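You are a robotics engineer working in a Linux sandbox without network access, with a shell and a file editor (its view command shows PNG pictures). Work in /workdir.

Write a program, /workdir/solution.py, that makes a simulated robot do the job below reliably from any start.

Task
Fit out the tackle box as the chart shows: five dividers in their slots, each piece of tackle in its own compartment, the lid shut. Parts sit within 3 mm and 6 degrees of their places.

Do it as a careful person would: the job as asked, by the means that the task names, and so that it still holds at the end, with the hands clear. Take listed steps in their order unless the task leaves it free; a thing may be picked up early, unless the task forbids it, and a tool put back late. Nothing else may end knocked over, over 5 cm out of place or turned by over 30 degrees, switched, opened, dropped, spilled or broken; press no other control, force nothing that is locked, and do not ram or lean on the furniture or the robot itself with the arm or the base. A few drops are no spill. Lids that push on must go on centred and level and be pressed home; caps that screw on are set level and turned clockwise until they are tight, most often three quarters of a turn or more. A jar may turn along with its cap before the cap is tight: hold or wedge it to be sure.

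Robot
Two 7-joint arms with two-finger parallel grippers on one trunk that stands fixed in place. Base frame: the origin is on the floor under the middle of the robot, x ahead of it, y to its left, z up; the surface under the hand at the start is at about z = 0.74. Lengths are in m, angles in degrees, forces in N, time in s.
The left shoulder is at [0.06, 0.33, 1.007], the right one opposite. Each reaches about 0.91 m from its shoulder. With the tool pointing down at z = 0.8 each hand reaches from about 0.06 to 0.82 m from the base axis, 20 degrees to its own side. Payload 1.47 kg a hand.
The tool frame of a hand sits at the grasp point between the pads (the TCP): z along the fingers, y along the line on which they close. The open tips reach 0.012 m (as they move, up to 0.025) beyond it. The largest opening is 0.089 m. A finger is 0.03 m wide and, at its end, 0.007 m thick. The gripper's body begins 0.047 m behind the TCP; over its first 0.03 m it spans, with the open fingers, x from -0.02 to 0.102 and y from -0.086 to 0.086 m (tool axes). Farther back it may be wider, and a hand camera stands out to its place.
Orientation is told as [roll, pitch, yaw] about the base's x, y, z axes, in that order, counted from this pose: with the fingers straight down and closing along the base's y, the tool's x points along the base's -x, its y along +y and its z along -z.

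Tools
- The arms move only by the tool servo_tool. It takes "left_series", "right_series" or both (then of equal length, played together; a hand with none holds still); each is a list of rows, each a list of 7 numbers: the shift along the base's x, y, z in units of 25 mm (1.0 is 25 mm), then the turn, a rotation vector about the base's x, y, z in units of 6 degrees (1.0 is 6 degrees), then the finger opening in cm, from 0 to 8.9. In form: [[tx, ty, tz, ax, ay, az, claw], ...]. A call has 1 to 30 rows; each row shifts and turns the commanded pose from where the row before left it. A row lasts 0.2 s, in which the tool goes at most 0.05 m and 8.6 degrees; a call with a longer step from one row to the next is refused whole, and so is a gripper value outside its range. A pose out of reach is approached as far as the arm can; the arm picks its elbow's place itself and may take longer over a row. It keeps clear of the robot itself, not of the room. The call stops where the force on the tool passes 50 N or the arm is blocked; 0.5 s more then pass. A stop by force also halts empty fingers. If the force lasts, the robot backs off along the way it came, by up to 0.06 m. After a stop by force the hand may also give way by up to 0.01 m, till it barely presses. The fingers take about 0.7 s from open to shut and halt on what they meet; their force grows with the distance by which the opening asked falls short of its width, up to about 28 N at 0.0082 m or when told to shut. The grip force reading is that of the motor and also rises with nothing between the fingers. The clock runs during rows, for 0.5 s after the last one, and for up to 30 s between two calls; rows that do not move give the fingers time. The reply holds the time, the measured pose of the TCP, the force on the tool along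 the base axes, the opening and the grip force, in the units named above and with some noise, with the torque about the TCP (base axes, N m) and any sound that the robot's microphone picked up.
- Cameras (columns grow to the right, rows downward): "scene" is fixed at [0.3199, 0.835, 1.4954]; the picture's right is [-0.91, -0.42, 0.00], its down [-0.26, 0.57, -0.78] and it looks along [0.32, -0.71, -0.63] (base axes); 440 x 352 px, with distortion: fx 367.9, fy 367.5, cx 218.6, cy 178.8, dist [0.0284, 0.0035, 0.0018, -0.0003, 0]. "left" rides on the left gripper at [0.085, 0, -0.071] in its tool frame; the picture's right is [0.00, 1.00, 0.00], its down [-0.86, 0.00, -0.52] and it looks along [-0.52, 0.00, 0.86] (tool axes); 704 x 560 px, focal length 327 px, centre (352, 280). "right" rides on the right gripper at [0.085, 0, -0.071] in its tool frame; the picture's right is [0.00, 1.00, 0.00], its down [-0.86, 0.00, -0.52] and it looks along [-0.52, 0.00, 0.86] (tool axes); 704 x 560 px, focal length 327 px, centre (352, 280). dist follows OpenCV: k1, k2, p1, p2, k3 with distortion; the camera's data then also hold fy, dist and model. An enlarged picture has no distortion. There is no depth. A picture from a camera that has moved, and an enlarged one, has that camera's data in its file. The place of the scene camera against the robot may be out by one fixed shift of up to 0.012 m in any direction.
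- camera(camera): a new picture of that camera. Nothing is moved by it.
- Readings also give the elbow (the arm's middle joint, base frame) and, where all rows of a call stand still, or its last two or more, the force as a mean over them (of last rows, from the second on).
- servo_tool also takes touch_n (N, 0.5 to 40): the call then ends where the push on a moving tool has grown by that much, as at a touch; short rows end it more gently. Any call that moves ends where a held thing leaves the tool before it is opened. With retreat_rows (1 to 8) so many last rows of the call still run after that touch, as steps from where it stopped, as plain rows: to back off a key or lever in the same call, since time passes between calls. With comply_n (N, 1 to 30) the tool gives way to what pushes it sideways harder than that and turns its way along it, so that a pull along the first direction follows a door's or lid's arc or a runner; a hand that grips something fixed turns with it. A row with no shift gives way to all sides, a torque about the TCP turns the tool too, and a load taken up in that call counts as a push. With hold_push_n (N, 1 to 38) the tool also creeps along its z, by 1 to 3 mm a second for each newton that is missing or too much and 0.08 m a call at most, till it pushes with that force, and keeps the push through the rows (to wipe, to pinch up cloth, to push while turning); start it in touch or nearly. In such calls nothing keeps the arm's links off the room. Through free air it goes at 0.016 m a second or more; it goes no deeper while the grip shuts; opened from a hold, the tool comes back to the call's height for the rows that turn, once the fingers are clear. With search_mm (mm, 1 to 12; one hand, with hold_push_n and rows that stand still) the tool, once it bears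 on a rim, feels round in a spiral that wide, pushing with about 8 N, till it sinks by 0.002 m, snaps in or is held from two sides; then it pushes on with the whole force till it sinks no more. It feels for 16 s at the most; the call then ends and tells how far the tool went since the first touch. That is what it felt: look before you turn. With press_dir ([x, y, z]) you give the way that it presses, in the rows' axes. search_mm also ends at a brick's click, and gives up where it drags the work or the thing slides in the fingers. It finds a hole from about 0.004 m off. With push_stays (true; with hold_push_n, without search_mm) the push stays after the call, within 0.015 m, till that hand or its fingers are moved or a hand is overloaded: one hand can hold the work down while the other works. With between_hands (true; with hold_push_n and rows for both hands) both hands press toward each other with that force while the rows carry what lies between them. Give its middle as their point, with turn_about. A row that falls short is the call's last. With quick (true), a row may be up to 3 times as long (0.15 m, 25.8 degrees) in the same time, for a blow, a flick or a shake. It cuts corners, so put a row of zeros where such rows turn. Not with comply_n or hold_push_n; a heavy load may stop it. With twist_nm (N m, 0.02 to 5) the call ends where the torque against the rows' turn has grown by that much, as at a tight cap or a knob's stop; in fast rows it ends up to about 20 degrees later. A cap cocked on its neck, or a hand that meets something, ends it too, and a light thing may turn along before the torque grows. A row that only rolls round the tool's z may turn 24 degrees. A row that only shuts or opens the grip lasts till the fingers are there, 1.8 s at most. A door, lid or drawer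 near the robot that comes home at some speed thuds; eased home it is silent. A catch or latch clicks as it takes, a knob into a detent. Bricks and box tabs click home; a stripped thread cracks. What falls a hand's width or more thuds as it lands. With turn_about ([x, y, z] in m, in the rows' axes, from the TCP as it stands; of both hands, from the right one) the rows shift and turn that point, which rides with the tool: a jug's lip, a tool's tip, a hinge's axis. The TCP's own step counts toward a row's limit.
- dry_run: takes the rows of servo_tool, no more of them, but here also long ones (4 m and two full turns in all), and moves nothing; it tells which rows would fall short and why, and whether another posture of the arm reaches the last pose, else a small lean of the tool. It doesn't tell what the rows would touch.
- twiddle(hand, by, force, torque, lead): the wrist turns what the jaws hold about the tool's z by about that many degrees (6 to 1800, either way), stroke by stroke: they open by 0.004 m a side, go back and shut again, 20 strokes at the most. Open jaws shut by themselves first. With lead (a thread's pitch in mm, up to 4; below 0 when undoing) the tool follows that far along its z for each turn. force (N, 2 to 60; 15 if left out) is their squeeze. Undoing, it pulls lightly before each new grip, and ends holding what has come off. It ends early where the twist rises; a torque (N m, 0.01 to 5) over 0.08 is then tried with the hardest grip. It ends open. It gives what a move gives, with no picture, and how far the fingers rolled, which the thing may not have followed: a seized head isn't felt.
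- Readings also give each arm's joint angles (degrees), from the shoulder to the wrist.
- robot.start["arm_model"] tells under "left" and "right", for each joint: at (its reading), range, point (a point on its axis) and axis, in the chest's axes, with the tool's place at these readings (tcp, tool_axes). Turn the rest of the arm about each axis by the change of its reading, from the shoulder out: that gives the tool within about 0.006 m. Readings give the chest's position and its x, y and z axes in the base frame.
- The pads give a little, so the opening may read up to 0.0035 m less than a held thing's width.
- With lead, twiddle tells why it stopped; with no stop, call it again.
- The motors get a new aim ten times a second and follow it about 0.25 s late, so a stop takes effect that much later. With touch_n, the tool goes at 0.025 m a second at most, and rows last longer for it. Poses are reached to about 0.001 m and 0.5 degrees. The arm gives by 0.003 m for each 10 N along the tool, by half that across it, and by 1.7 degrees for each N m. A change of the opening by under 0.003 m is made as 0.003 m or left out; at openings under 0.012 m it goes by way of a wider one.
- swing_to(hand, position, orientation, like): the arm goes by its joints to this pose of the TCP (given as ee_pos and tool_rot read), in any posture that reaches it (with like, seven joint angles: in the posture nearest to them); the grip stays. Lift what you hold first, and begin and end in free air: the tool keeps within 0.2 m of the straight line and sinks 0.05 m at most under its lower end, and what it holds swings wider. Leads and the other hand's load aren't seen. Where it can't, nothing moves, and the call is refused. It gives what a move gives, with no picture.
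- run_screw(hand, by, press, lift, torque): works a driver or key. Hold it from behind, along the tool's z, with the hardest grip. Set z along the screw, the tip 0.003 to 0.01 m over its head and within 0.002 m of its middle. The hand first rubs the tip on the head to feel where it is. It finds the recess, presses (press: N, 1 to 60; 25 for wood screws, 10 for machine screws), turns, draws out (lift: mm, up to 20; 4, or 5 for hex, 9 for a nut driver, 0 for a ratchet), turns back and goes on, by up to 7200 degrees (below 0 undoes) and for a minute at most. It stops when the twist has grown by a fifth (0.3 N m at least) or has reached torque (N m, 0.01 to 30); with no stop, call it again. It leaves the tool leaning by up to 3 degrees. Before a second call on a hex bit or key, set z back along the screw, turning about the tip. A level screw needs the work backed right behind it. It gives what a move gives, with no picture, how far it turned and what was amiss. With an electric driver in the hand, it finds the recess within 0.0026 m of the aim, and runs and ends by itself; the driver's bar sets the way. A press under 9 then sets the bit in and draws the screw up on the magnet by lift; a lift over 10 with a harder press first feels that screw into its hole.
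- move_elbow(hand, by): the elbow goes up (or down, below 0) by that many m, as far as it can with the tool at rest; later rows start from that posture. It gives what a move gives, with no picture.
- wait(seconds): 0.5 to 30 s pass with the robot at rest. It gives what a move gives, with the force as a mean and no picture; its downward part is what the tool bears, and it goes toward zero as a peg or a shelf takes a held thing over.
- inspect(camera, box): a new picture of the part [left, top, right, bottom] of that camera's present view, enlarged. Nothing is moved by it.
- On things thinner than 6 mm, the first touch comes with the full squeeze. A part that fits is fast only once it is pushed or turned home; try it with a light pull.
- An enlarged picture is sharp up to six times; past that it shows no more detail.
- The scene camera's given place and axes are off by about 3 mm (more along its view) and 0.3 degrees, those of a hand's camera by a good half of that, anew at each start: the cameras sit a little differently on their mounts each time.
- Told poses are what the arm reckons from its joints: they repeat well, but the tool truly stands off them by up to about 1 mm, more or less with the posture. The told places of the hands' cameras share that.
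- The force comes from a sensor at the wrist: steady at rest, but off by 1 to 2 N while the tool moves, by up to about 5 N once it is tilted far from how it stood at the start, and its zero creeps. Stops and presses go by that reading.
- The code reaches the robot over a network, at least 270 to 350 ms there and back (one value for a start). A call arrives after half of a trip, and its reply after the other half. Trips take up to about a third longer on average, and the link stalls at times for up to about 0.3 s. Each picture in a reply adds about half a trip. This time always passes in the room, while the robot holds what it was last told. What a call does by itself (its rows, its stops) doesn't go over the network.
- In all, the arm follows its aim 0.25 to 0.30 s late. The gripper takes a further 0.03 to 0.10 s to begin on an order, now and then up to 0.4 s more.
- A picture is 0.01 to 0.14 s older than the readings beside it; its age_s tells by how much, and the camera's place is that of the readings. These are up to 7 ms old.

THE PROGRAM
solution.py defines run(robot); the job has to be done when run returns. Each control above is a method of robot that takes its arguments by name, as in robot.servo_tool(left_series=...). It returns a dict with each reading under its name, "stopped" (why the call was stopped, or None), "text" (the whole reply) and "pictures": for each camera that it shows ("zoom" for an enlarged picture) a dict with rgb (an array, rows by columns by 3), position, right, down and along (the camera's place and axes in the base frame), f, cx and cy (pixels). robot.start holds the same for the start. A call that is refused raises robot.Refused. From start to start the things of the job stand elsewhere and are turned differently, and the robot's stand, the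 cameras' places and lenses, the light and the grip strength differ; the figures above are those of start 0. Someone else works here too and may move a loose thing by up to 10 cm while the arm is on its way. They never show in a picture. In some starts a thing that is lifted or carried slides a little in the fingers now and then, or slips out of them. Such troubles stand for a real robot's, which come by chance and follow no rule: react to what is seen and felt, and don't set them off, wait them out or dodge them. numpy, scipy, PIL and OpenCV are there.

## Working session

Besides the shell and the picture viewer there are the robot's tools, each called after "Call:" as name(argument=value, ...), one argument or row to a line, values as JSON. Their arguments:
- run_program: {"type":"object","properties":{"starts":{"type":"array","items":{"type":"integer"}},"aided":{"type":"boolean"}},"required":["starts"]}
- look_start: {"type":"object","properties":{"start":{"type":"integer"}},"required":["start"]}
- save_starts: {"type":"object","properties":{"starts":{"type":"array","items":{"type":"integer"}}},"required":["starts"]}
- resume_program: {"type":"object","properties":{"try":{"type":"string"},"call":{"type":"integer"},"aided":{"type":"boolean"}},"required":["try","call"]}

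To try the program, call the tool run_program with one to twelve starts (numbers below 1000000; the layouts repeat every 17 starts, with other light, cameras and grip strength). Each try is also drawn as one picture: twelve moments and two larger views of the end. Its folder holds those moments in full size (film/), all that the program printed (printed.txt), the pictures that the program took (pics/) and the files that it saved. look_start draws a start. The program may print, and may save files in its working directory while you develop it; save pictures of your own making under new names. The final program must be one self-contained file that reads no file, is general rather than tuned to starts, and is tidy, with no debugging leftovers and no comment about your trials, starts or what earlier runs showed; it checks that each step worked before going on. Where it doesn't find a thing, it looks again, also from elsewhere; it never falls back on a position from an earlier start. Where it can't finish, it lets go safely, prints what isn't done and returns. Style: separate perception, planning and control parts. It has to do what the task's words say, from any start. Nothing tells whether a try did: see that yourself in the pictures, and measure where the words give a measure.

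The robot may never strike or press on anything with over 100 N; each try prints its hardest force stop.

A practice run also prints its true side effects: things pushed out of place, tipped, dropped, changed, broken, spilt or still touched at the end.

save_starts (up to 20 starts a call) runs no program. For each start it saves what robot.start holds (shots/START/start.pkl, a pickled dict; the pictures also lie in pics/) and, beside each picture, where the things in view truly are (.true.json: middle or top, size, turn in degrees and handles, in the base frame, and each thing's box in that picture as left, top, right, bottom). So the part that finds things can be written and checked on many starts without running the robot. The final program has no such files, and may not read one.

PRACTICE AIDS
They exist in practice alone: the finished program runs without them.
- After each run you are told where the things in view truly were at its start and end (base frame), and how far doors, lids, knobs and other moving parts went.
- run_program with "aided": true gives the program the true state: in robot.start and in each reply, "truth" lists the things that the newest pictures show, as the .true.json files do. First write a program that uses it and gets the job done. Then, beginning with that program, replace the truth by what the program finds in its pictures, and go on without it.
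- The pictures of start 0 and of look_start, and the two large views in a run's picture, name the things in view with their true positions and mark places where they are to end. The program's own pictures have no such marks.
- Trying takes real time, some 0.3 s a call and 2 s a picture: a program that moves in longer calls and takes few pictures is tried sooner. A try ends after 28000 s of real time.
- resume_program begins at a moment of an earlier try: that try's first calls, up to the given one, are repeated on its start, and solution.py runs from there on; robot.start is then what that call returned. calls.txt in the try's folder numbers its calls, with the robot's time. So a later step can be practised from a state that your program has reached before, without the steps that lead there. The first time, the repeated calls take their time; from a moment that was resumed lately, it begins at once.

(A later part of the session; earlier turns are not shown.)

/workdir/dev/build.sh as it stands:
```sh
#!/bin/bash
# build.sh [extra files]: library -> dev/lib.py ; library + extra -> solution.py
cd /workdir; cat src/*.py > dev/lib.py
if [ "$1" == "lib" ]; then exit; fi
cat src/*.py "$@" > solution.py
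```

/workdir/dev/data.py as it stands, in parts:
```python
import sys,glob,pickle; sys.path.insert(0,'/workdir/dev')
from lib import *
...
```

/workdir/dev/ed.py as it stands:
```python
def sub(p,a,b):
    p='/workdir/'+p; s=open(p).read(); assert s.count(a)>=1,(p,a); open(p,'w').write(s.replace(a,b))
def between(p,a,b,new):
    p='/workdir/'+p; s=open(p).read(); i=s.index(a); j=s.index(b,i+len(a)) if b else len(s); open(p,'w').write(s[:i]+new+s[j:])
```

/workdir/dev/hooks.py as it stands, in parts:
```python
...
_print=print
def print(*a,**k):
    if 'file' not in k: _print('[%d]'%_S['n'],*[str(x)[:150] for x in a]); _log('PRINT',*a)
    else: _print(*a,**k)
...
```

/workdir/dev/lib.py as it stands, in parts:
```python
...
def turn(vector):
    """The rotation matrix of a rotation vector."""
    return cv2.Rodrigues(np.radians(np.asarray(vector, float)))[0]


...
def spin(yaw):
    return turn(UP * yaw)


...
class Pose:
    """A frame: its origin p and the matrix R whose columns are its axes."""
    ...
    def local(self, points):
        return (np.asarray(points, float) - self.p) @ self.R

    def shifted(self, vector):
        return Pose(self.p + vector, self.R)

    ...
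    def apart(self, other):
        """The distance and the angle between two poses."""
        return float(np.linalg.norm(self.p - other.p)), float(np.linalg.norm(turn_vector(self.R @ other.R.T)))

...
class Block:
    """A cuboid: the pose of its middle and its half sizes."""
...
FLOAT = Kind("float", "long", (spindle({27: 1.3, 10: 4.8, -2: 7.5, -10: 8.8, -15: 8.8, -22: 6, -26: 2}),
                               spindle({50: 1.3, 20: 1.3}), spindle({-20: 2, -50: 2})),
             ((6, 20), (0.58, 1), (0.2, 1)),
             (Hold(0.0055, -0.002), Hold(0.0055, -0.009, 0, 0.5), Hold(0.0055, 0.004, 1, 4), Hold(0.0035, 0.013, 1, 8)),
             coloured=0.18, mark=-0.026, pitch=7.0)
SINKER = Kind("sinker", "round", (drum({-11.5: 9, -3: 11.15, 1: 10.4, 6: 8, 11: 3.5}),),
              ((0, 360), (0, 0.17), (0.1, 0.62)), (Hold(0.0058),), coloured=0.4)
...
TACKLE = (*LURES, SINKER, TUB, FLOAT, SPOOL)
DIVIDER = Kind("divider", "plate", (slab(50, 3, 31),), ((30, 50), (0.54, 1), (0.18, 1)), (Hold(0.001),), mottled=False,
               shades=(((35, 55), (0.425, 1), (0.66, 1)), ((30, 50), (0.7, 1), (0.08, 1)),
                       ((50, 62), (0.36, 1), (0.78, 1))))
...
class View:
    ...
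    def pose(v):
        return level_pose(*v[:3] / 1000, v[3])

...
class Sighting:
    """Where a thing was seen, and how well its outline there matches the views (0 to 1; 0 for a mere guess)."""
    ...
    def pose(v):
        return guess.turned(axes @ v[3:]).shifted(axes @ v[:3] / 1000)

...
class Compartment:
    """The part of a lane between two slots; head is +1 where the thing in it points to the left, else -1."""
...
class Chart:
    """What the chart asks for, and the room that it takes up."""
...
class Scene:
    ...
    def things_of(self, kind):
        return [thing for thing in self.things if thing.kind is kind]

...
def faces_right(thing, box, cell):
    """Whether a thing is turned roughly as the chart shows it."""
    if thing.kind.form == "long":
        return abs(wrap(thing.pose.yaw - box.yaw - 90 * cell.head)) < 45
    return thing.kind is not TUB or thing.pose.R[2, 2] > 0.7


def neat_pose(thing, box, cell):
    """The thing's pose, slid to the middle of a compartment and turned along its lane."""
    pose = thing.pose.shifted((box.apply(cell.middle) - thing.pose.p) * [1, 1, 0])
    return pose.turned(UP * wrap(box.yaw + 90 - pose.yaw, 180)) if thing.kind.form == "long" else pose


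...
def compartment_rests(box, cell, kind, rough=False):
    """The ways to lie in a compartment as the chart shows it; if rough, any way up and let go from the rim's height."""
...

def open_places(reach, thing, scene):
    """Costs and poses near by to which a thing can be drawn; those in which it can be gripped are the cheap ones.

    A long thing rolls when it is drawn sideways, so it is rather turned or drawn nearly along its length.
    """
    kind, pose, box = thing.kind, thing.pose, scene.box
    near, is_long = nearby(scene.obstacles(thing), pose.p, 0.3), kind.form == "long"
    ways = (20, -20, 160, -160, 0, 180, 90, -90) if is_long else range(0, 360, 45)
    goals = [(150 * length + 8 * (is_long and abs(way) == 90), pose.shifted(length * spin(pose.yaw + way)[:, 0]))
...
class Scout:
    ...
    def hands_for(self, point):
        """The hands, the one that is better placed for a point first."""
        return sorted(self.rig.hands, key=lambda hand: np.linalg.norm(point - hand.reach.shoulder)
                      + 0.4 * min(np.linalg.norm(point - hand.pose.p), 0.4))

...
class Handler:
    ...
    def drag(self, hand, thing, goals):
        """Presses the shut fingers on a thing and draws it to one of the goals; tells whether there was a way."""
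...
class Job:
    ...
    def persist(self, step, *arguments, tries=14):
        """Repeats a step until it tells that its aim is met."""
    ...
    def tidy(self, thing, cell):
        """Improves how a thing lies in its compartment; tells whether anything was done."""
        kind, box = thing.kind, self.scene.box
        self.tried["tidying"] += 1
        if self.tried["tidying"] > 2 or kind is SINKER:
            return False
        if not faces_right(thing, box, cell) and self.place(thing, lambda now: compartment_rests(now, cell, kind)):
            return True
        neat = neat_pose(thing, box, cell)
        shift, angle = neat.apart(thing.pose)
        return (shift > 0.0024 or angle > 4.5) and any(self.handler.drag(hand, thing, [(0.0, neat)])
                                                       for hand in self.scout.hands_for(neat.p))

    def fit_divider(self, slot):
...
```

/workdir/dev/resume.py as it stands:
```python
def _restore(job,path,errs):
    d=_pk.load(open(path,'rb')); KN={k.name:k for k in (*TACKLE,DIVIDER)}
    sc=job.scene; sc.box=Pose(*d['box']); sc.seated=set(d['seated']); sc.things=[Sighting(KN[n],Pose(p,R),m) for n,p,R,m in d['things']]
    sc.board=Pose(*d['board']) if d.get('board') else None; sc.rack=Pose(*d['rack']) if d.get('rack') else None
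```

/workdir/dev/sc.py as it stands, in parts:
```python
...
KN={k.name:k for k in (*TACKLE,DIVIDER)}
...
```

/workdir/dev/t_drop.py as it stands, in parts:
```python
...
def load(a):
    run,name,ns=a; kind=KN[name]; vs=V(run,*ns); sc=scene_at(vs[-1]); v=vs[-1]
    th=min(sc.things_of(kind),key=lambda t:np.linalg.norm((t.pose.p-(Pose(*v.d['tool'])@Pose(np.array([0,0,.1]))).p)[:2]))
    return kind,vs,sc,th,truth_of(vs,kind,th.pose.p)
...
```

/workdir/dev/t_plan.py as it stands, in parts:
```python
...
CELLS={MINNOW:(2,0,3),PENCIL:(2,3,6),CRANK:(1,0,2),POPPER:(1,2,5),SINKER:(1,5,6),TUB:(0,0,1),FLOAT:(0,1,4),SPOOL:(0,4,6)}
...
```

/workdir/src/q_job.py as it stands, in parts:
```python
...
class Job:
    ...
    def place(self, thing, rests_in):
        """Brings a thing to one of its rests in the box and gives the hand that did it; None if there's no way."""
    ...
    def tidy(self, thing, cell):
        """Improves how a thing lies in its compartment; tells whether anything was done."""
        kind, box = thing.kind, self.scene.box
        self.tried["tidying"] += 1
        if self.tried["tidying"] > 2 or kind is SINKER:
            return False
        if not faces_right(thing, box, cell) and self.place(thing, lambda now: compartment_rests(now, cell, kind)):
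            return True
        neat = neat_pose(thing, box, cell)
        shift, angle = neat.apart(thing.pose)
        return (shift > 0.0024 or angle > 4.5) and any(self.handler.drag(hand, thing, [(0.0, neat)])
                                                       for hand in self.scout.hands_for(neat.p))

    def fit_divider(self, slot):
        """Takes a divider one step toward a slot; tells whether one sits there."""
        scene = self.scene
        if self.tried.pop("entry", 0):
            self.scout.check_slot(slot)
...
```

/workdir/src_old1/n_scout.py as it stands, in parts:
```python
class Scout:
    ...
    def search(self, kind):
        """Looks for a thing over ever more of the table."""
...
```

```bash
cd /workdir && for r in 038_start122 044_start246; do echo == $r; grep -n -A12 "choose float" runs/$r/log.txt | cut -c1-170 | grep -v "dry\|grip 0"; grep -n "float" runs/$r/log.txt | cut -c1-170| tail -8; grep END runs/$r/printed.txt; done; grep -h END runs/03[6-8]*/printed.txt runs/044*/printed.txt | cut -c1-260
```

```text
== 038_start122
172:[541 1044s] choose float 3s right 372,-94,767 y-121 l0 open 36/17.6 -> 476,58,771 y102 l0 drop 0 shift 0
173-[543 1046s] confirm True m0.79 err -1,0,-0 yaw -0 tilt 7/19
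174-[548 1056s] picked gap 0.0176
175-[552 1061s] in_hand True err 0,-3,6 yaw -0 tilt 2/15 moved 8.0mm 9.2deg gap 0.0176
176-[556 1064s] in_hand True err -0,-2,7 yaw 0 tilt 7/21 moved 0.0mm 0.0deg gap 0.0176
177-[557 1069s] let go 475,62,774 y102 l8 drop 9 F [0.7, -0.2, 1.7]
179-[559 1072s]    lifted F [0.3, 0.7, -0.7]
180-[565 1079s] inspect True float m0.77 err -1,1,-1 yaw -0 tilt 7/19 OFF 1,4 y1 [562, 565]
181-[571 1091s]   reply ["stopped in row 8 (right hand): the force on the tool changed by as much as was asked; the commanded pose now lies on the row's l
182-[573 1094s] PRINT drag float True 1 476,46,837 y102 l0 5s
183-[580 1106s] inspect True float m0.76 err -1,1,-1 yaw -0 tilt 7/19 OFF 2,4 y0 [576, 580]
184-[586 1118s]   reply ["stopped in row 8 (right hand): the force on the tool changed by as much as was asked; the commanded pose now lies on the row's l
171:[537 1032s] inspect True float m0.78 err -1,0,-0 yaw -0 tilt 7/19  [533, 537]
172:[541 1044s] choose float 3s right 372,-94,767 y-121 l0 open 36/17.6 -> 476,58,771 y102 l0 drop 0 shift 0
180:[565 1079s] inspect True float m0.77 err -1,1,-1 yaw -0 tilt 7/19 OFF 1,4 y1 [562, 565]
182:[573 1094s] PRINT drag float True 1 476,46,837 y102 l0 5s
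183:[580 1106s] inspect True float m0.76 err -1,1,-1 yaw -0 tilt 7/19 OFF 2,4 y0 [576, 580]
185:[588 1121s] PRINT drag float True 1 475,46,837 y-78 l0 5s
186:[594 1128s] inspect True float m0.76 err -1,-0,-1 yaw -1 tilt 7/19 OFF 1,4 y-0 [591, 594]
END min -2,0,1 y0 t0 | pen -0,3,1 y1 t0 | cra 0,3,1 y5 t0 | pop 1,2,1 y-1 t0 | bea 0,-2,1 t0 | flo 2,5,0 y0 t19 | lea -1,1,1 t0 lid [-0.0]
== 044_start246
120:[392 768s] choose float 5s right 689,-482,769 y-146 l8 open 30/17.6 -> 565,-5,780 y-88 l1 drop 0 shift 2
121-[394 770s] confirm True m0.84 err -0,0,-0 yaw -0 tilt 7/19
122-[399 780s] picked gap 0.018
123-[403 784s] in_hand True err 0,-0,-0 yaw 0 tilt 14/24 moved 0.0mm 0.0deg gap 0.018
124-[404 790s] let go 564,-5,780 y-88 l1 drop -0 F [0.5, 0.0, 0.3]
126-[406 794s]    lifted F [0.6, 0.0, -0.6]
127-[412 801s] inspect True float m0.78 err -0,-0,-1 yaw 0 tilt 7/19 OFF -0,4 y0 [409, 412]
128-[418 813s]   reply ["stopped in row 8 (right hand): the force on the tool changed by as much as was asked; the commanded pose now lies on the row's l
129-[420 817s] PRINT drag float True 1 564,-12,838 y-88 l0 7s
130-[426 824s] inspect True float m0.79 err 0,-0,-1 yaw -0 tilt 7/19 OFF 0,4 y-0 [423, 426]
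131-[433 843s]   reply ["stopped in row 8 (right hand): the force on the tool changed by as much as was asked; the commanded pose now lies on the row's l
132-[435 847s] PRINT drag float True 1 564,-12,837 y92 l0 8s
119:[388 755s] inspect True float m0.82 err -0,0,-0 yaw -0 tilt 7/19  [385, 388]
120:[392 768s] choose float 5s right 689,-482,769 y-146 l8 open 30/17.6 -> 565,-5,780 y-88 l1 drop 0 shift 2
127:[412 801s] inspect True float m0.78 err -0,-0,-1 yaw 0 tilt 7/19 OFF -0,4 y0 [409, 412]
129:[420 817s] PRINT drag float True 1 564,-12,838 y-88 l0 7s
130:[426 824s] inspect True float m0.79 err 0,-0,-1 yaw -0 tilt 7/19 OFF 0,4 y-0 [423, 426]
132:[435 847s] PRINT drag float True 1 564,-12,837 y92 l0 8s
133:[441 854s] inspect True float m0.77 err -1,1,-1 yaw -0 tilt 7/19 OFF -1,6 y-0 [438, 441]
END min 0,1,1 y-1 t0 | pen 2,2,1 y-3 t0 | cra 1,1,1 y-1 t0 | pop 0,-1,1 y1 t0 | sin -0,1,0 t0 | bea 1,-0,1 t0 | flo -0,5,0 y0 t19 | lea 1,1,1 t0 lid [-0.0]
END min 1,1,1 y-2 t0 | pen 1,-1,1 y1 t0 | cra 1,-1,1 y-1 t0 | pop 0,3,1 y1 t0 | bea -1,0,1 t0 | flo 1,0,0 y-1 t19 | lea 1,-1,1 t0 lid [-0.0]
END min -1,2,1 y1 t0 | pen 5,2,1 y-3 t0 | cra 1,-2,1 y-1 t0 | pop 0,1,1 y-1 t0 | bea 0,-1,1 t0 | flo -2,1,0 y-2 t19 | lea 1,0,1 t0 lid [-0.0]
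END min 1,2,1 y-4 t0 | pen -1,-0,1 y0 t0 | cra 1,-1,1 y-2 t0 | pop -0,-0,1 y-1 t0 | sin 0,-1,0 t0 | flo -0,4,0 y-2 t19 | lea -0,0,1 t180 lid [125.0]
END min 2,0,1 y-3 t0 | pen 1,3,1 y-1 t0 | cra 1,-1,1 y-2 t0 | pop 2,2,1 y-1 t180 | bea -1,-1,1 t0 | flo -1,-0,0 y-2 t19 | lea 0,-1,1 t0 lid [-0.0]
END min 1,1,1 y-2 t0 | pen 1,2,1 y0 t0 | cra -0,1,1 y-2 t0 | pop -1,2,1 y2 t0 | sin 2,-0,0 t0 | bea 1,-2,1 t0 | flo -0,1,0 y-1 t19 | lea 0,1,1 t0 lid []
END min -2,0,1 y0 t0 | pen -0,3,1 y1 t0 | cra 0,3,1 y5 t0 | pop 1,2,1 y-1 t0 | bea 0,-2,1 t0 | flo 2,5,0 y0 t19 | lea -1,1,1 t0 lid [-0.0]
END min 0,2,1 y-2 t0 | pen 2,1,1 y-2 t0 | cra -1,-1,1 y4 t0 | pop -1,-1,1 y1 t0 | sin 1,-0,0 t0 | bea -0,1,1 t0 | flo 1,-1,-1 y-1 t90 | lea 1,-1,1 t0 lid [-0.0]
END min -1,1,1 y0 t0 | pen 2,3,1 y2 t0 | cra -2,3,1 y1 t0 | pop -0,1,1 y-1 t0 | bea 0,-1,1 t0 | flo 1,-0,0 y0 t19 | lea -0,0,1 t0 lid [-0.0]
END min -2,1,1 y0 t0 | pen -1,3,1 y1 t0 | cra -0,1,1 y-2 t0 | pop -2,1,1 y2 t0 | sin 1,1,0 t0 | bea -1,1,1 t0 | flo -2,0,0 y0 t19 | lea 0,0,1 t0 lid []
END min -1,1,1 y0 t0 | pen -0,2,1 y0 t0 | cra -0,2,1 y-1 t0 | pop -0,-0,1 y0 t0 | sin -0,2,0 t0 | bea -0,-1,1 t0 | flo -1,0,0 y0 t19 | lea -1,0,1 t0 lid []
END min 1,0,1 y-2 t0 | pen 1,1,1 y0 t0 | cra 1,-1,1 y2 t0 | pop -0,0,1 y0 t0 | sin -1,2,0 t0 | bea 1,-1,1 t0 | flo 2,-0,0 y0 t54 | lea -0,-0,1 t0 lid [-0.0]
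END min 1,-1,1 y-1 t0 | pen 1,1,1 y-1 t0 | cra 1,1,1 y0 t0 | pop -1,1,1 y1 t0 | bea 2,0,1 t0 | flo 1,1,0 y0 t19 | lea 1,1,1 t0 lid [-0.0]
END min -2,-0,1 y-1 t0 | pen 1,0,1 y1 t0 | cra -0,4,1 y2 t0 | pop 1,1,1 y-1 t0 | bea -1,1,1 t0 | flo -0,-1,0 y0 t19 | lea 1,-0,1 t0 lid [-0.0]
END min 1,-1,1 y-5 t0 | pen -0,-1,1 y0 t0 | cra 0,-0,1 y-1 t0 | pop 1,-0,1 y-2 t0 | bea -1,-2,1 t0 | flo -2,-0,0 y-3 t54 | lea -1,-0,1 t0 lid [-0.0]
END min 1,2,1 y1 t0 | pen 2,2,1 y-1 t0 | cra 1,2,1 y0 t0 | pop 0,1,2 y0 t139 | sin 0,-0,0 t0 | bea 1,1,1 t0 | flo 0,1,0 y-2 t19 | lea -1,2,1 t0 lid []
END min -1,-1,1 y1 t0 | pen 1,1,1 y2 t0 | cra 0,1,1 y2 t0 | pop 0,1,1 y1 t0 | sin 0,-0,0 t0 | bea 1,2,1 t0 | flo -0,-1,0 y0 t19 | lea -0,-0,1 t0 lid [-0.0]
END min 0,1,1 y-1 t0 | pen 2,2,1 y-3 t0 | cra 1,1,1 y-1 t0 | pop 0,-1,1 y1 t0 | sin -0,1,0 t0 | bea 1,-0,1 t0 | flo -0,5,0 y0 t19 | lea 1,1,1 t0 lid [-0.0]
END min 0,-0,1 y0 t0 | pen 2,1,1 y0 t0 | cra 0,0,1 y-4 t0 | pop -1,-0,1 y-1 t180 | sin 0,-2,0 t0 | bea 0,-2,1 t0 | flo -0,0,0 y1 t19 | lea -0,-1,1 t0 lid [-0.0]
END min -2,2,1 y3 t0 | pen -1,1,1 y-1 t0 | cra -1,1,1 y2 t0 | pop 1,2,1 y-1 t0 | sin -0,-0,0 t0 | bea -2,1,1 t0 | flo 0,0,0 y0 t19 | lea 0,1,1 t0 lid []
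END min 1,1,2 y0 t90 | pen 1,2,1 y0 t0 | cra -0,1,1 y0 t0 | pop -1,1,1 y0 t0 | bea 2,-0,1 t0 | flo -2,0,0 y0 t19 | lea 0,1,1 t0 lid [-0.0]
```

```bash
cd /workdir && cat src/b_models.py
```

```text
# ======================================================================================================================
# Models of the things and of the hand
# ======================================================================================================================

TABLE_Z = 0.74
WORK_AREA = np.array([[0.15, -0.75], [0.92, 0.6]])

# The box's frame lies in the middle of its rim, x toward the hinge and y to the left.
BOX_HALF = np.array([0.0825, 0.116])
BOX_HEIGHT = 0.036
WALL = 0.003
LANES, SLOTS = 3, 5
LANE_PITCH = (2 * BOX_HALF[0] - WALL) / LANES
SLOT_PITCH = 2 * (BOX_HALF[1] - WALL) / (SLOTS + 1)
RIM_Z = TABLE_Z + BOX_HEIGHT
FLOOR_Z = TABLE_Z + 0.0035


def lane_x(lane):
    """Lanes count from the front."""
    return (lane - (LANES - 1) / 2) * LANE_PITCH


def slot_y(slot):
    """Slots count from 1 at the left; 0 and SLOTS + 1 are the end walls."""
    return ((SLOTS + 1) / 2 - slot) * SLOT_PITCH


WIDE_OPEN = 0.0888
CAMERA = Pose(np.array([0.085, 0.0, -0.071]), turn([0, -31.1, 0]) @ spin(90))


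def tip_reach(gap):
    """How far the finger tips stand out beyond the TCP; they swing on links."""
    return float(np.sqrt(0.055 ** 2 - (gap / 2 - 0.009) ** 2)) - 0.0299


@dataclass(frozen=True, eq=False)
class Block:
    """A cuboid: the pose of its middle and its half sizes."""
    pose: Pose
    half: np.ndarray

    @staticmethod
    def spanning(low, high, frame=Pose()):
        low, high = np.array(low, float), np.array(high, float)
        return Block(frame @ Pose((low + high) / 2), np.abs(high - low) / 2)

    def moved(self, frame):
        return Block(frame @ self.pose, self.half)

    def distance(self, points):
        """How far one point, or each of a list of points, lies outside the block; below 0 inside it."""
        excess = np.ascontiguousarray((np.abs(self.pose.local(points)) - self.half).T)
        return np.sqrt((np.maximum(excess, 0) ** 2).sum(0)) + np.minimum(excess.max(0), 0)

    def entry(self, origin, rays):
        """After how many of its lengths each ray from the origin enters the block; infinite where it misses."""
        start, along = self.pose.local(origin), rays @ self.pose.R + 1e-12
        first, second = (-self.half - start) / along, (self.half - start) / along
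        near, far = np.minimum(first, second).max(-1), np.maximum(first, second).min(-1)
        return np.where((near <= far) & (near > 0), near, np.inf)

    def grown(self, margin):
        return Block(self.pose, self.half + margin)

    def corners(self):
        return self.pose.apply(grid([-1, 1], [-1, 1], [-1, 1]) * self.half)

    def surface(self, spacing):
        points = grid(*(np.linspace(-1, 1, int(np.ceil(2 * half / spacing)) + 1) for half in self.half))
        return self.pose.apply(points[np.abs(points).max(1) > 0.999] * self.half)


PAD_HALF = 0.015


def finger_blocks(gap):
    """The fingers in the tool frame: a plate with a narrower bar on its back, which tapers toward the tip."""
    tip, pad = tip_reach(gap), gap / 2
    layers = ((PAD_HALF, 0, 0.0075, 0), (0.009, 0.0075, 0.01, 0.0015), (0.009, 0.01, 0.0137, 0.006))
    return [Block.spanning((-width, side * (pad + inner), tip - low), (width, side * (pad + outer), tip - 0.044))
            for side in (-1, 1) for width, inner, outer, low in layers]


def body_blocks(gap):
    """The rest of the hand in the tool frame: links, housing, wrist and camera."""
    tip, pad, elbow = tip_reach(gap), gap / 2, 0.054 + 0.37 * gap
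    blocks = [Block.spanning((-0.027, -0.054, -0.045), (0.027, 0.054, -0.080)),
              Block.spanning((-0.057, -0.050, -0.080), (0.045, 0.050, -0.150)),
              Block.spanning((-0.050, -0.050, -0.150), (0.050, 0.050, -0.290)),
              Block.spanning((0.045, -0.016, -0.064), (0.104, 0.016, -0.125))]
    for side in (-1, 1):
        blocks += [Block.spanning((-0.015, side * pad, tip - 0.039), (0.015, side * (pad + 0.018), tip - 0.070)),
                   Block.spanning((-0.009, side * pad, tip - 0.049), (0.009, side * (pad + 0.028), tip - 0.070)),
                   Block.spanning((-0.008, side * pad, tip - 0.057), (0.008, side * (pad + 0.038), tip - 0.080)),
                   Block.spanning((-0.008, side * 0.04, tip - 0.066), (0.008, side * elbow, tip - 0.095))]
    return blocks


def hand_blocks(tool, gap):
    return [block.moved(tool) for block in finger_blocks(gap) + body_blocks(gap)]


def floor_block(box):
    return Block.spanning((*-BOX_HALF, -BOX_HEIGHT), (*BOX_HALF, FLOOR_Z - RIM_Z), box)


def wall_blocks(box):
    x, y = BOX_HALF
    spans = [((middle - WALL / 2, -y, -BOX_HEIGHT), (middle + WALL / 2, y, 0))
             for middle in lane_x(np.arange(LANES + 1) - 0.5)]
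    spans += [((-x, side * y, -BOX_HEIGHT), (x, side * (y - WALL), 0)) for side in (-1, 1)]
    return [Block.spanning(low, high, box) for low, high in spans]


def rib_blocks(box):
    """The pairs of ribs that form the slots."""
    return [Block(box @ Pose(np.array([x, y, -BOX_HEIGHT / 2 - 0.001])), np.array([0.0045, 0.004, BOX_HEIGHT / 2]))
            for x, y in grid(lane_x(np.arange(LANES + 1) - 0.5), slot_y(np.arange(1, SLOTS + 1)))]


LID_OPEN = 125.0
HINGE = np.array([0.084, 0.0, 0.001])
LID_LENGTH, TAB_END = 0.167, 0.180


def lid_frame(box, angle):
    """The lid's frame: the origin on the hinge, the lid along -x."""
    return box @ Pose(HINGE, turn([0, angle, 0]))


def lid_blocks(box, angle=LID_OPEN):
    frame = lid_frame(box, angle)
    return [Block.spanning((0, -BOX_HALF[1], -0.001), (-LID_LENGTH, BOX_HALF[1], 0.003), frame),
            Block.spanning((-LID_LENGTH, -0.02, -0.001), (-TAB_END, 0.02, 0.004), frame)]


def spindle(profile, flatness=1.0):
    """Points on a body along x, from its half widths in mm at places along it."""
    angles = np.linspace(0, 2 * np.pi, 16, endpoint=False)
    return np.array([(x, width * np.cos(angle), flatness * width * np.sin(angle))
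                     for x, width in profile.items() for angle in angles]) / 1000


def drum(profile):
    """Points on a body round z, from its radii in mm at heights along it."""
    angles = np.linspace(0, 2 * np.pi, 32, endpoint=False)
    return np.array([(radius * np.cos(angle), radius * np.sin(angle), z)
                     for z, radius in profile.items() for angle in angles]) / 1000


def slab(*size):
    return grid([-1, 1], [-1, 1], [-1, 1]) * size / 2000


def lure(profile):
    return spindle(profile, 8 / max(profile.values()))


@dataclass(frozen=True)
class Hold:
    """A place for the pads on a thing, with a cost for choosing it.

    The finger tips reach past the thing's middle by the bite. Lengthwise the pads are centred on the place or, with a
    side of -1 or 1, begin there and lie wholly on that side of it.
    """
    bite: float
    place: float = 0.0
    side: int = 0
    cost: float = 0.0


def lure_holds(tails, waist):
    """Fingers fit into a lane only round a lure's thin tail; its waist serves for moving it on the table."""
    return (*(Hold(0.006, place, -1, cost) for place, cost in zip(tails, (0, 1, 8))), Hold(0.0055, waist, 0, 3))


@dataclass(frozen=True, eq=False)
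class Kind:
    """A kind of thing: its convex parts, and the ranges of hue, saturation and value of its own colour.

    A long thing has x toward its head or its white stem, a round one z along its axis, a plate y through its faces.
    A mottled thing shows its colours on at least the coloured share of its outline, round the mark along its x.
    It lies at the pitch. The shades are its colours where it mirrors a lamp or lies in the dark. An eye is given by its
    place along x, how far to either side it may show, and the colour of its ring.
    """
    name: str
    form: str
    parts: tuple
    colour: tuple
    holds: tuple = ()
    mottled: bool = True
    coloured: float = 0.3
    mark: float = 0.0
    pitch: float = 0.0
    shades: tuple = ()
    eye: tuple = None

    @cached_property
    def points(self):
        return np.concatenate(self.parts)

    @cached_property
    def half(self):
        return np.abs(self.points).max(0)

    @cached_property
    def faces(self):
        return [np.unique(ConvexHull(part).equations.round(6), axis=0) for part in self.parts]

    @cached_property
    def skin(self):
        """Points about a millimetre apart along all of the thing's edges."""
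        edges = [part[[face[corner - 1], face[corner]]] for part in self.parts for face in ConvexHull(part).simplices
                 for corner in range(3)]
        points = np.concatenate([np.linspace(*edge, int(np.linalg.norm(edge[1] - edge[0]) / 0.001) + 2)
                                 for edge in edges])
        return points[np.unique(points.round(3), axis=0, return_index=True)[1]]

    @cached_property
    def rough_skin(self):
        return self.skin[np.unique(np.round(self.skin / 0.004), axis=0, return_index=True)[1]]

    def resting(self, pose, z):
        """The pose at that height at which the thing's lowest point lies on the level z."""
        return pose.raised(z - pose.apply(self.points)[:, 2].min())


MINNOW = Kind("minnow", "long", (lure({44: 2, 37: 5.5, 29: 8.3, 19: 9.9, 9: 10.2, -1: 9.6, -11: 8.2, -46: 2}),),
              ((100, 150), (0.3, 1), (0.12, 1)), lure_holds((-0.021, -0.015, -0.03), 0.007))
PENCIL = Kind("pencil", "long",
              (lure({46: 2.5, 38: 5.5, 28: 8, 15: 9.6, 0: 10.5, -12: 10.2, -24: 8.6, -35: 6.1, -46: 2}),),
              ((300, 345), (0.16, 1), (0.15, 1)),
              (*lure_holds((-0.022, -0.027, -0.034), -0.003), Hold(0.006, 0.022, 1, 1)),
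              eye=(0.034, 0.003, ((15, 75), (0.08, 0.6), (0.1, 1))))
CRANK = Kind("crank", "long",
             (lure({27: 2, 23: 7.5, 16.5: 10.8, 9.5: 12.3, 2.5: 12.5, -6.5: 11, -15.5: 7.5, -27.5: 2}),),
             ((19, 31), (0.62, 1), (0.2, 1)), lure_holds((-0.0055, -0.008, -0.0155), 0.0035),
             shades=(((22, 38), (0.54, 1), (0.88, 1)),), eye=(0.0165, 0.006, ((35, 75), (0.15, 0.55), (0.1, 1))))
POPPER = Kind("popper", "long", (lure({40: 11, 10: 11.5, 0: 11, -10: 9.3, -20: 7, -40: 2.3}),),
              ((347, 369), (0.42, 1), (0.12, 1)), lure_holds((-0.019, -0.014, -0.027), 0.005), mark=-0.005)
FLOAT = Kind("float", "long", (spindle({27: 1.3, 10: 4.8, -2: 7.5, -10: 8.8, -15: 8.8, -22: 6, -26: 2}),
                               spindle({50: 1.3, 20: 1.3}), spindle({-20: 2, -50: 2})),
             ((6, 20), (0.58, 1), (0.2, 1)),
             (Hold(0.0055, -0.002), Hold(0.0055, -0.009, 0, 0.5), Hold(0.0055, 0.004, 1, 4), Hold(0.0035, 0.013, 1, 8)),
             coloured=0.18, mark=-0.026, pitch=7.0)
SINKER = Kind("sinker", "round", (drum({-11.5: 9, -3: 11.15, 1: 10.4, 6: 8, 11: 3.5}),),
              ((0, 360), (0, 0.17), (0.1, 0.62)), (Hold(0.0058),), coloured=0.4)
TUB = Kind("bead tub", "round", (drum({-11: 12, 5.5: 12}), drum({5.5: 13, 11: 13})), ((240, 290), (0.3, 1), (0.08, 1)),
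           (Hold(-0.0062, cost=1), Hold(0.002)), coloured=0.2)
SPOOL = Kind("leader spool", "round", (drum({-8: 21, 8: 21}),), ((200, 235), (0.35, 1), (0.1, 1)), (Hold(0.002),),
             coloured=0.15)
SNUG = (SINKER, CRANK)  # The fingers that hold these fill a lane from wall to wall.
LURES = (MINNOW, PENCIL, CRANK, POPPER)
TACKLE = (*LURES, SINKER, TUB, FLOAT, SPOOL)

DIVIDER = Kind("divider", "plate", (slab(50, 3, 31),), ((30, 50), (0.54, 1), (0.18, 1)), (Hold(0.001),), mottled=False,
               shades=(((35, 55), (0.425, 1), (0.66, 1)), ((30, 50), (0.7, 1), (0.08, 1)),
                       ((50, 62), (0.36, 1), (0.78, 1))))
SHINING_EDGE = ((36, 66), (0.12, 1), (0.6, 1))
DIVIDER_COUNT = 5
DRAWING_HALF = np.array([0.1125, 0.16])
TABLE_WOOD = ((14, 30), (0.12, 0.65), (0.12, 1))
LIGHT_WOOD = ((30, 45), (0.15, 1), (0.15, 1))
BOARD = Kind("tackle board", "board", (slab(220, 230, 12),), LIGHT_WOOD, mottled=False)
RACK = Kind("divider rack", "board", (slab(100, 200, 12),), LIGHT_WOOD, mottled=False)
BOARD_Z = TABLE_Z + 2 * BOARD.half[2]

TABLE = Block.spanning((0.1, -1.5, 0), (1.5, 1.5, TABLE_Z))
RACK_PITCH, RAIL_HEIGHT = 0.04, 0.008


def board_blocks(board):
    """The tackle board with the rails and pegs of its cradle."""
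    top = BOARD.half[2]
    return ([Block(board, BOARD.half)]
            + [Block.spanning((x - 0.002, 0.029, top), (x + 0.002, 0.053, top + 0.005), board) for x in (0.018, 0.038)]
            + [Block.spanning((0.022, y - 0.003, top), (0.036, y + 0.003, top + 0.007), board) for y in (0.007, 0.09)])


def rack_places(rack):
    """The poses in which dividers stand in the rack."""
    return [rack @ Pose(np.array([0, RACK_PITCH * (place - (DIVIDER_COUNT - 1) / 2), RACK.half[2] + DIVIDER.half[2]]))
            for place in range(DIVIDER_COUNT)]


def rack_blocks(rack):
    """The rack with a pair of rails at each place."""
    low = -DIVIDER.half[2]
    return [Block(rack, RACK.half)] + [
        Block.spanning((-0.029, side * 0.0025, low), (0.029, side * 0.0065, low + RAIL_HEIGHT), place)
        for place in rack_places(rack) for side in (-1, 1)]


def divider_seat(box, lane, slot):
    return box @ Pose(np.array([lane_x(lane), slot_y(slot), FLOOR_Z - RIM_Z + DIVIDER.half[2]]))
```

```bash
cd /workdir && cat > dev/mkres.py <<'E'
import sys,pickle,glob,re,numpy as np
run,n=sys.argv[1],int(sys.argv[2]); D='/workdir/runs/%s/'%run
d=pickle.load(open(D+'v%03d.pkl'%n,'rb')); W={}
for f in sorted(glob.glob(D+'v0[0-6]?.pkl')):
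    e=pickle.load(open(f,'rb')); W[e['side']]=e['white'].tolist()
P=lambda p,R:'Pose(np.array(%s),np.array(%s))'%(np.round(p,5).tolist(),np.round(R,7).tolist())
print('def _restore(job):\n    sc=job.scene; KN={k.name:k for k in (*TACKLE,DIVIDER)}')
for l in open(D+'log.txt'):
    m=re.search(r'cal (\w+) \[(.*?)\] \[(.*?)\]',l)
    if m: print('    job.rig.%s.mount_error=Pose(np.array(%s),turn(%s)); job.rig.%s.white=np.array(%s,np.float32)'%(m[1],[float(x) for x in m[2].split()],[float(x) for x in m[3].split()],m[1],W[m[1]]))
    m=re.search(r'chart (\[.*?\]) (\[.*\])',l)
    if m: print('    sc.chart=Chart(%s,{k:Compartment(*c) for k,c in zip(TACKLE,%s)},Block(Pose(np.array([3.,0,0])),np.ones(3)*.1))'%(m[1],'CELLS_'))
sys.path.insert(0,'/workdir/dev')
from t_plan import CELLS
from lib import TACKLE
print('    sc.box=%s; sc.board=%s; sc.rack=%s; sc.seated=%s'%(P(*d['box']),P(*d['board']),P(*d['rack']),d['seated']))
print('    sc.things=[%s]'%','.join('Sighting(KN[%r],%s,%.2f)'%(a,P(p,R),m) for a,p,R,m in d['things']))
print('CELLS_=%s'%[tuple(CELLS[k]) for k in TACKLE])
E
python3 - <<'E'
import sys; sys.path.insert(0,'/workdir/dev')
from ed import *
sub('src/q_job.py','''        shift, angle = neat.apart(thing.pose)
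        return (shift > 0.0024 or angle > 4.5) and any(self.handler.drag(hand, thing, [(0.0, neat)])
                                                       for hand in self.scout.hands_for(neat.p))
''','''        shift, angle = neat.apart(thing.pose)
        return (shift > 0.0024 or angle > 4.5) and any(self.handler.drag(hand, thing, [(0.0, with_slack(thing, neat))])
                                                       for hand in self.scout.hands_for(neat.p))
''')
sub('src/l_moves.py','''def open_places(reach, thing, scene):''','''def with_slack(thing, goal):
    """Where to aim a drag for a thing to get to a goal. A float that is drawn toward its keel first rocks onto it."""
    rocks = thing.kind is FLOAT and thing.pose.local(goal.p)[0] < -0.002
    return goal.shifted(-0.005 * rocks * spin(goal.yaw)[:, 0])


def open_places(reach, thing, scene):''')
E
python3 dev/mkres.py 044_start246 412 > dev/x38.py; cut -c1-200 dev/x38.py; cat >> dev/x38.py <<'E'
def _main(job):
    _restore(job)
    for t in job.scene.things_of(FLOAT): t.match=0.0
    _print(job.persist(job.pack,FLOAT,False))
    _print(open('log.txt').read()[-2500:])
E
dev/build.sh dev/hooks.py dev/x38.py; grep -n "class Sighting" -A12 src/e_things.py; grep -n "class Chart" -B3 -A8 src/f_chart.py
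```

```text
def _restore(job):
    sc=job.scene; KN={k.name:k for k in (*TACKLE,DIVIDER)}
    job.rig.left.mount_error=Pose(np.array([0.0014, 0.0002, -0.0023]),turn([-0.0, -0.18, 0.1])); job.rig.left.white=np.array([1.1087380647659302, 0.9741471409797668, 0.9171147346496582],np.float32)
    sc.chart=Chart([(0, 1), (0, 4), (1, 2), (1, 5), (2, 3)],{k:Compartment(*c) for k,c in zip(TACKLE,CELLS_)},Block(Pose(np.array([3.,0,0])),np.ones(3)*.1))
    job.rig.right.mount_error=Pose(np.array([0.0011, -0.0008, 0.0001]),turn([-0.19, -0.01, -0.02])); job.rig.right.white=np.array([1.020216703414917, 0.9997649788856506, 0.9800181984901428],np.float32
    sc.box=Pose(np.array([0.61873, -0.01662, 0.776]),np.array([[0.999279, -0.0379664, 0.0], [0.0379664, 0.999279, 0.0], [0.0, 0.0, 1.0]])); sc.board=Pose(np.array([0.61471, -0.33441, 0.74619]),np.arra
    sc.things=[Sighting(KN['leader spool'],Pose(np.array([0.76042, -0.36476, 0.75239]),np.array([[0.9864271, -0.0337914, -0.1606852], [0.0414445, 0.9981486, 0.0445163], [0.1588834, -0.0505716, 0.98600
CELLS_=[(2, 0, 3), (2, 3, 6), (1, 0, 2), (1, 2, 5), (1, 5, 6), (0, 0, 1), (0, 1, 4), (0, 4, 6)]
5:class Sighting:
6-    """Where a thing was seen, and how well its outline there matches the views (0 to 1; 0 for a mere guess)."""
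7-    kind: Kind
8-    pose: Pose
9-    match: float = 0.0
10-    views: tuple = ()
11-
12-    def adopt(self, other):
13-        self.pose, self.match, self.views = other.pose, other.match, other.views
14-
15-    def distance(self, points):
16-        local = self.pose.local(points)
17-        return np.min([(local @ faces[:, :3].T + faces[:, 3]).max(-1) for faces in self.kind.faces], 0)
27-
28-
29-@dataclass(frozen=True, eq=False)
30:class Chart:
31-    """What the chart asks for, and the room that it takes up."""
32-    slots: list
33-    compartments: dict
34-    block: Block
35-
36-
37-def drawing_corners(view):
38-    """The corners of each pale green four-sided drawing in the picture."""
```

Call:
resume_program(
  try="044_start246",
  call=412,
  aided=true,
)

```text
start 246: the program ran to its end; ended at 870 s after 42 calls; force stops 0; side effects: none; picture: runs/046_start246/film.png
truly, at the start (base frame, m): tackle box middle [0.623, -0.016, 0.758], turned -89.0 degrees; yellow divider middle [0.603, 0.299, 0.767], turned -91.0 degrees; yellow divider middle [0.603, 0.259, 0.767], turned -91.0 degrees; yellow divider middle [0.603, 0.219, 0.767], turned -91.0 degrees; yellow divider middle [0.602, 0.179, 0.767], turned -91.0 degrees; yellow divider middle [0.602, 0.139, 0.767], turned -91.0 degrees; green minnow lure middle [0.513, -0.265, 0.76], turned -79.0 degrees; pink pencil lure middle [0.59, -0.285, 0.76], turned -90.0 degrees; orange crank lure middle [0.58, -0.404, 0.76], turned -90.0 degrees; red popper lure middle [0.479, -0.083, 0.748], turned 19.0 degrees; bell sinker middle [0.633, -0.405, 0.763], turned -90.0 degrees; purple bead tub middle [0.463, -0.46, 0.751], turned 123.0 degrees; white float middle [0.697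, -0.477, 0.748], turned -146.0 degrees; blue leader spool middle [0.764, -0.367, 0.748], turned 70.0 degrees; tackle board middle [0.615, -0.335, 0.75], turned -90.0 degrees; divider board middle [0.603, 0.219, 0.75], turned -91.0 degrees
truly, at the end (base frame, m): tackle box middle [0.619, -0.017, 0.758], turned -88.0 degrees; yellow divider middle [0.563, 0.056, 0.759], turned -87.0 degrees; yellow divider middle [0.618, 0.021, 0.759], turned -87.0 degrees; yellow divider middle [0.674, -0.015, 0.759], turned 92.0 degrees; yellow divider middle [0.567, -0.057, 0.759], turned -87.0 degrees; yellow divider middle [0.622, -0.093, 0.759], turned 92.0 degrees; green minnow lure middle [0.671, 0.042, 0.752], turned -89.0 degrees; pink pencil lure middle [0.677, -0.071, 0.752], turned -91.0 degrees; orange crank lure middle [0.617, 0.06, 0.752], turned -89.0 degrees; red popper lure middle [0.62, -0.038, 0.752], turned -87.0 degrees; bell sinker middle [0.622, -0.111, 0.755], turned 30.0 degrees; purple bead tub middle [0.563, 0.076, 0.755], turned 82.0 degrees; white float middle [0.565, 0.005, 0.752], turned -88.0 degrees; blue leader spool middle [0.764, -0.367, 0.748], turned 70.0 degrees; tackle board middle [0.615, -0.335, 0.75], turned -90.0 degrees; divider board middle [0.602, 0.212, 0.75], turned -91.0 degrees
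truly, parts that move: tackle box lid turns from 0 (shut) to 125 (open) degrees: 125 at the start, 125 to 125 on the way, 125 at the end
[16] drag float True 1 566,-17,838 y-88 l0 6s
[30] drag float True 1 565,-18,838 y92 l0 6s
True
[8 809s] inspect True float m0.80 err -0,-0,-1 yaw 0 tilt 7/19 OFF -0,4 y0 [5, 8]
[14 820s]   reply ["stopped in row 8 (right hand): the force on the tool changed by as much as was asked; the commanded pose now lies on the row's l
[16 823s] PRINT drag float True 1 566,-17,838 y-88 l0 6s
[22 830s] inspect True float m0.78 err -1,0,-1 yaw -0 tilt 7/19 OFF -1,5 y-0 [19, 22]
[28 842s]   reply ["stopped in row 8 (right hand): the force on the tool changed by as much as was asked; the commanded pose now lies on the row's l
[30 846s] PRINT drag float True 1 565,-18,838 y92 l0 6s
[36 852s] inspect True float m0.80 err -1,1,-1 yaw -0 tilt 7/19 OFF -0,5 y-1 [33, 36]

END min 0,-0,1 y-1 t0 | pen 2,1,1 y-3 t0 | cra 1,1,1 y-1 t0 | pop 0,-2,1 y1 t0 | sin -0,1,0 t0 | bea 1,-0,1 t0 | flo 1,5,0 y0 t19 | lea 187,-279,-3 t0 lid [125.0]
[42] Not done: the leader spool; the lid.
calls 42 t 870.1 real 284
```

```bash
cd /workdir && python3 - <<'E'
import sys; sys.path.insert(0,'/workdir/dev')
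from ed import *
sub('src/l_moves.py','''def with_slack(thing, goal):
    """Where to aim a drag for a thing to get to a goal. A float that is drawn toward its keel first rocks onto it."""
    rocks = thing.kind is FLOAT and thing.pose.local(goal.p)[0] < -0.002
    return goal.shifted(-0.005 * rocks * spin(goal.yaw)[:, 0])


''','')
sub('src/q_job.py','''        """Improves how a thing lies in its compartment; tells whether anything was done."""
        kind, box = thing.kind, self.scene.box
        self.tried["tidying"] += 1
        if self.tried["tidying"] > 2 or kind is SINKER:
            return False
        if not faces_right(thing, box, cell) and self.place(thing, lambda now: compartment_rests(now, cell, kind)):
            return True
        neat = neat_pose(thing, box, cell)
        shift, angle = neat.apart(thing.pose)
        return (shift > 0.0024 or angle > 4.5) and any(self.handler.drag(hand, thing, [(0.0, with_slack(thing, neat))])
                                                       for hand in self.scout.hands_for(neat.p))
''','''        """Improves how a thing lies in its compartment; tells whether anything was done.

        A thing that is turned wrongly, or that drawing didn't bring near enough, is taken up and put in anew.
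        """
        kind, box = thing.kind, self.scene.box
        self.tried["tidying"] += 1
        if self.tried["tidying"] > 3 or kind is SINKER:
            return False
        neat = neat_pose(thing, box, cell)
        shift, angle = neat.apart(thing.pose)
        anew = not faces_right(thing, box, cell) or (self.tried["tidying"] == 2 and shift > 0.0033)
        if anew and self.place(thing, lambda now: compartment_rests(now, cell, kind)):
            return True
        return (shift > 0.0024 or angle > 4.5) and any(self.handler.drag(hand, thing, [(0.0, neat)])
                                                       for hand in self.scout.hands_for(neat.p))
''')
E
dev/build.sh dev/hooks.py dev/x38.py
```

```text
(no output)
```

Call:
resume_program(
  try="044_start246",
  call=412,
  aided=true,
)

```text
start 246: the program ran to its end; ended at 925 s after 66 calls; force stops 0; side effects: none; picture: runs/047_start246/film.png
truly, at the start (base frame, m): tackle box middle [0.623, -0.016, 0.758], turned -89.0 degrees; yellow divider middle [0.603, 0.299, 0.767], turned -91.0 degrees; yellow divider middle [0.603, 0.259, 0.767], turned -91.0 degrees; yellow divider middle [0.603, 0.219, 0.767], turned -91.0 degrees; yellow divider middle [0.602, 0.179, 0.767], turned -91.0 degrees; yellow divider middle [0.602, 0.139, 0.767], turned -91.0 degrees; green minnow lure middle [0.513, -0.265, 0.76], turned -79.0 degrees; pink pencil lure middle [0.59, -0.285, 0.76], turned -90.0 degrees; orange crank lure middle [0.58, -0.404, 0.76], turned -90.0 degrees; red popper lure middle [0.479, -0.083, 0.748], turned 19.0 degrees; bell sinker middle [0.633, -0.405, 0.763], turned -90.0 degrees; purple bead tub middle [0.463, -0.46, 0.751], turned 123.0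 degrees; white float middle [0.697, -0.477, 0.748], turned -146.0 degrees; blue leader spool middle [0.764, -0.367, 0.748], turned 70.0 degrees; tackle board middle [0.615, -0.335, 0.75], turned -90.0 degrees; divider board middle [0.603, 0.219, 0.75], turned -91.0 degrees
truly, at the end (base frame, m): tackle box middle [0.619, -0.017, 0.758], turned -88.0 degrees; yellow divider middle [0.563, 0.056, 0.759], turned -87.0 degrees; yellow divider middle [0.618, 0.021, 0.759], turned -87.0 degrees; yellow divider middle [0.674, -0.015, 0.759], turned 92.0 degrees; yellow divider middle [0.567, -0.057, 0.759], turned -87.0 degrees; yellow divider middle [0.622, -0.093, 0.759], turned 92.0 degrees; green minnow lure middle [0.671, 0.042, 0.752], turned -89.0 degrees; pink pencil lure middle [0.677, -0.071, 0.752], turned -91.0 degrees; orange crank lure middle [0.617, 0.06, 0.752], turned -89.0 degrees; red popper lure middle [0.62, -0.037, 0.752], turned -87.0 degrees; bell sinker middle [0.622, -0.111, 0.755], turned 30.0 degrees; purple bead tub middle [0.563, 0.076, 0.755], turned 82.0 degrees; white float middle [0.564, 0.004, 0.752], turned -87.0 degrees; blue leader spool middle [0.764, -0.367, 0.748], turned 70.0 degrees; tackle board middle [0.615, -0.335, 0.75], turned -90.0 degrees; divider board middle [0.602, 0.212, 0.75], turned -91.0 degrees
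truly, parts that move: tackle box lid turns from 0 (shut) to 125 (open) degrees: 125 at the start, 125 to 125 on the way, 125 at the end
[16] drag float True 1 564,-12,838 y92 l0 7s
[54] drag float True 1 564,-12,837 y-88 l0 6s
True
[8 809s] inspect True float m0.80 err 0,-0,-1 yaw 1 tilt 7/19 OFF -0,4 y0 [5, 8]
[14 824s]   reply ["stopped in row 8 (right hand): the force on the tool changed by as much as was asked; the commanded pose now lies on the row's l
[16 827s] PRINT drag float True 1 564,-12,838 y92 l0 7s
[23 840s] inspect True float m0.78 err 0,1,-1 yaw -0 tilt 7/19 OFF -0,5 y-0 [19, 23]
[25 851s] unwound right -22,-29,-1,139,-1,71,-163
[26 851s] choose float 4s right 563,34,771 y-88 l0 open 15/8.3 -> 563,28,771 y-88 l0 drop 0 shift 0
[28 856s] confirm True m0.78 err -1,-3,-1 yaw -0 tilt 7/19
[33 867s] picked gap 0.0107
[37 868s] in_hand True err -0,-3,-0 yaw -1 tilt 7/19 moved 0.0mm 0.0deg gap 0.0107
[38 873s] let go 563,29,772 y-88 l0 drop 0 F [0.5, -0.1, 0.1]
[39 875s]    grip 0.0107 ask 0.0129 -> 0.0132
[40 877s]    lifted F [0.7, -0.3, -0.4]
[46 883s] inspect True float m0.79 err 0,0,-1 yaw -0 tilt 7/19 OFF 0,3 y1 [43, 46]
[52 896s]   reply ["stopped in row 8 (right hand): the force on the tool changed by as much as was asked; the commanded pose now lies on the row's l
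[54 900s] PRINT drag float True 1 564,-12,837 y-88 l0 6s
[60 907s] inspect True float m0.78 err -0,-0,-1 yaw -1 tilt 7/19 OFF -1,4 y0 [57, 60]

END min 0,-0,1 y-1 t0 | pen 2,1,1 y-3 t0 | cra 1,1,1 y-1 t0 | pop 0,-1,1 y1 t0 | sin -0,1,0 t0 | bea 1,-0,1 t0 | flo -0,4,0 y1 t19 | lea 187,-279,-3 t0 lid [125.0]
[66] Not done: the leader spool; the lid.
calls 66 t 925.1 real 55
```

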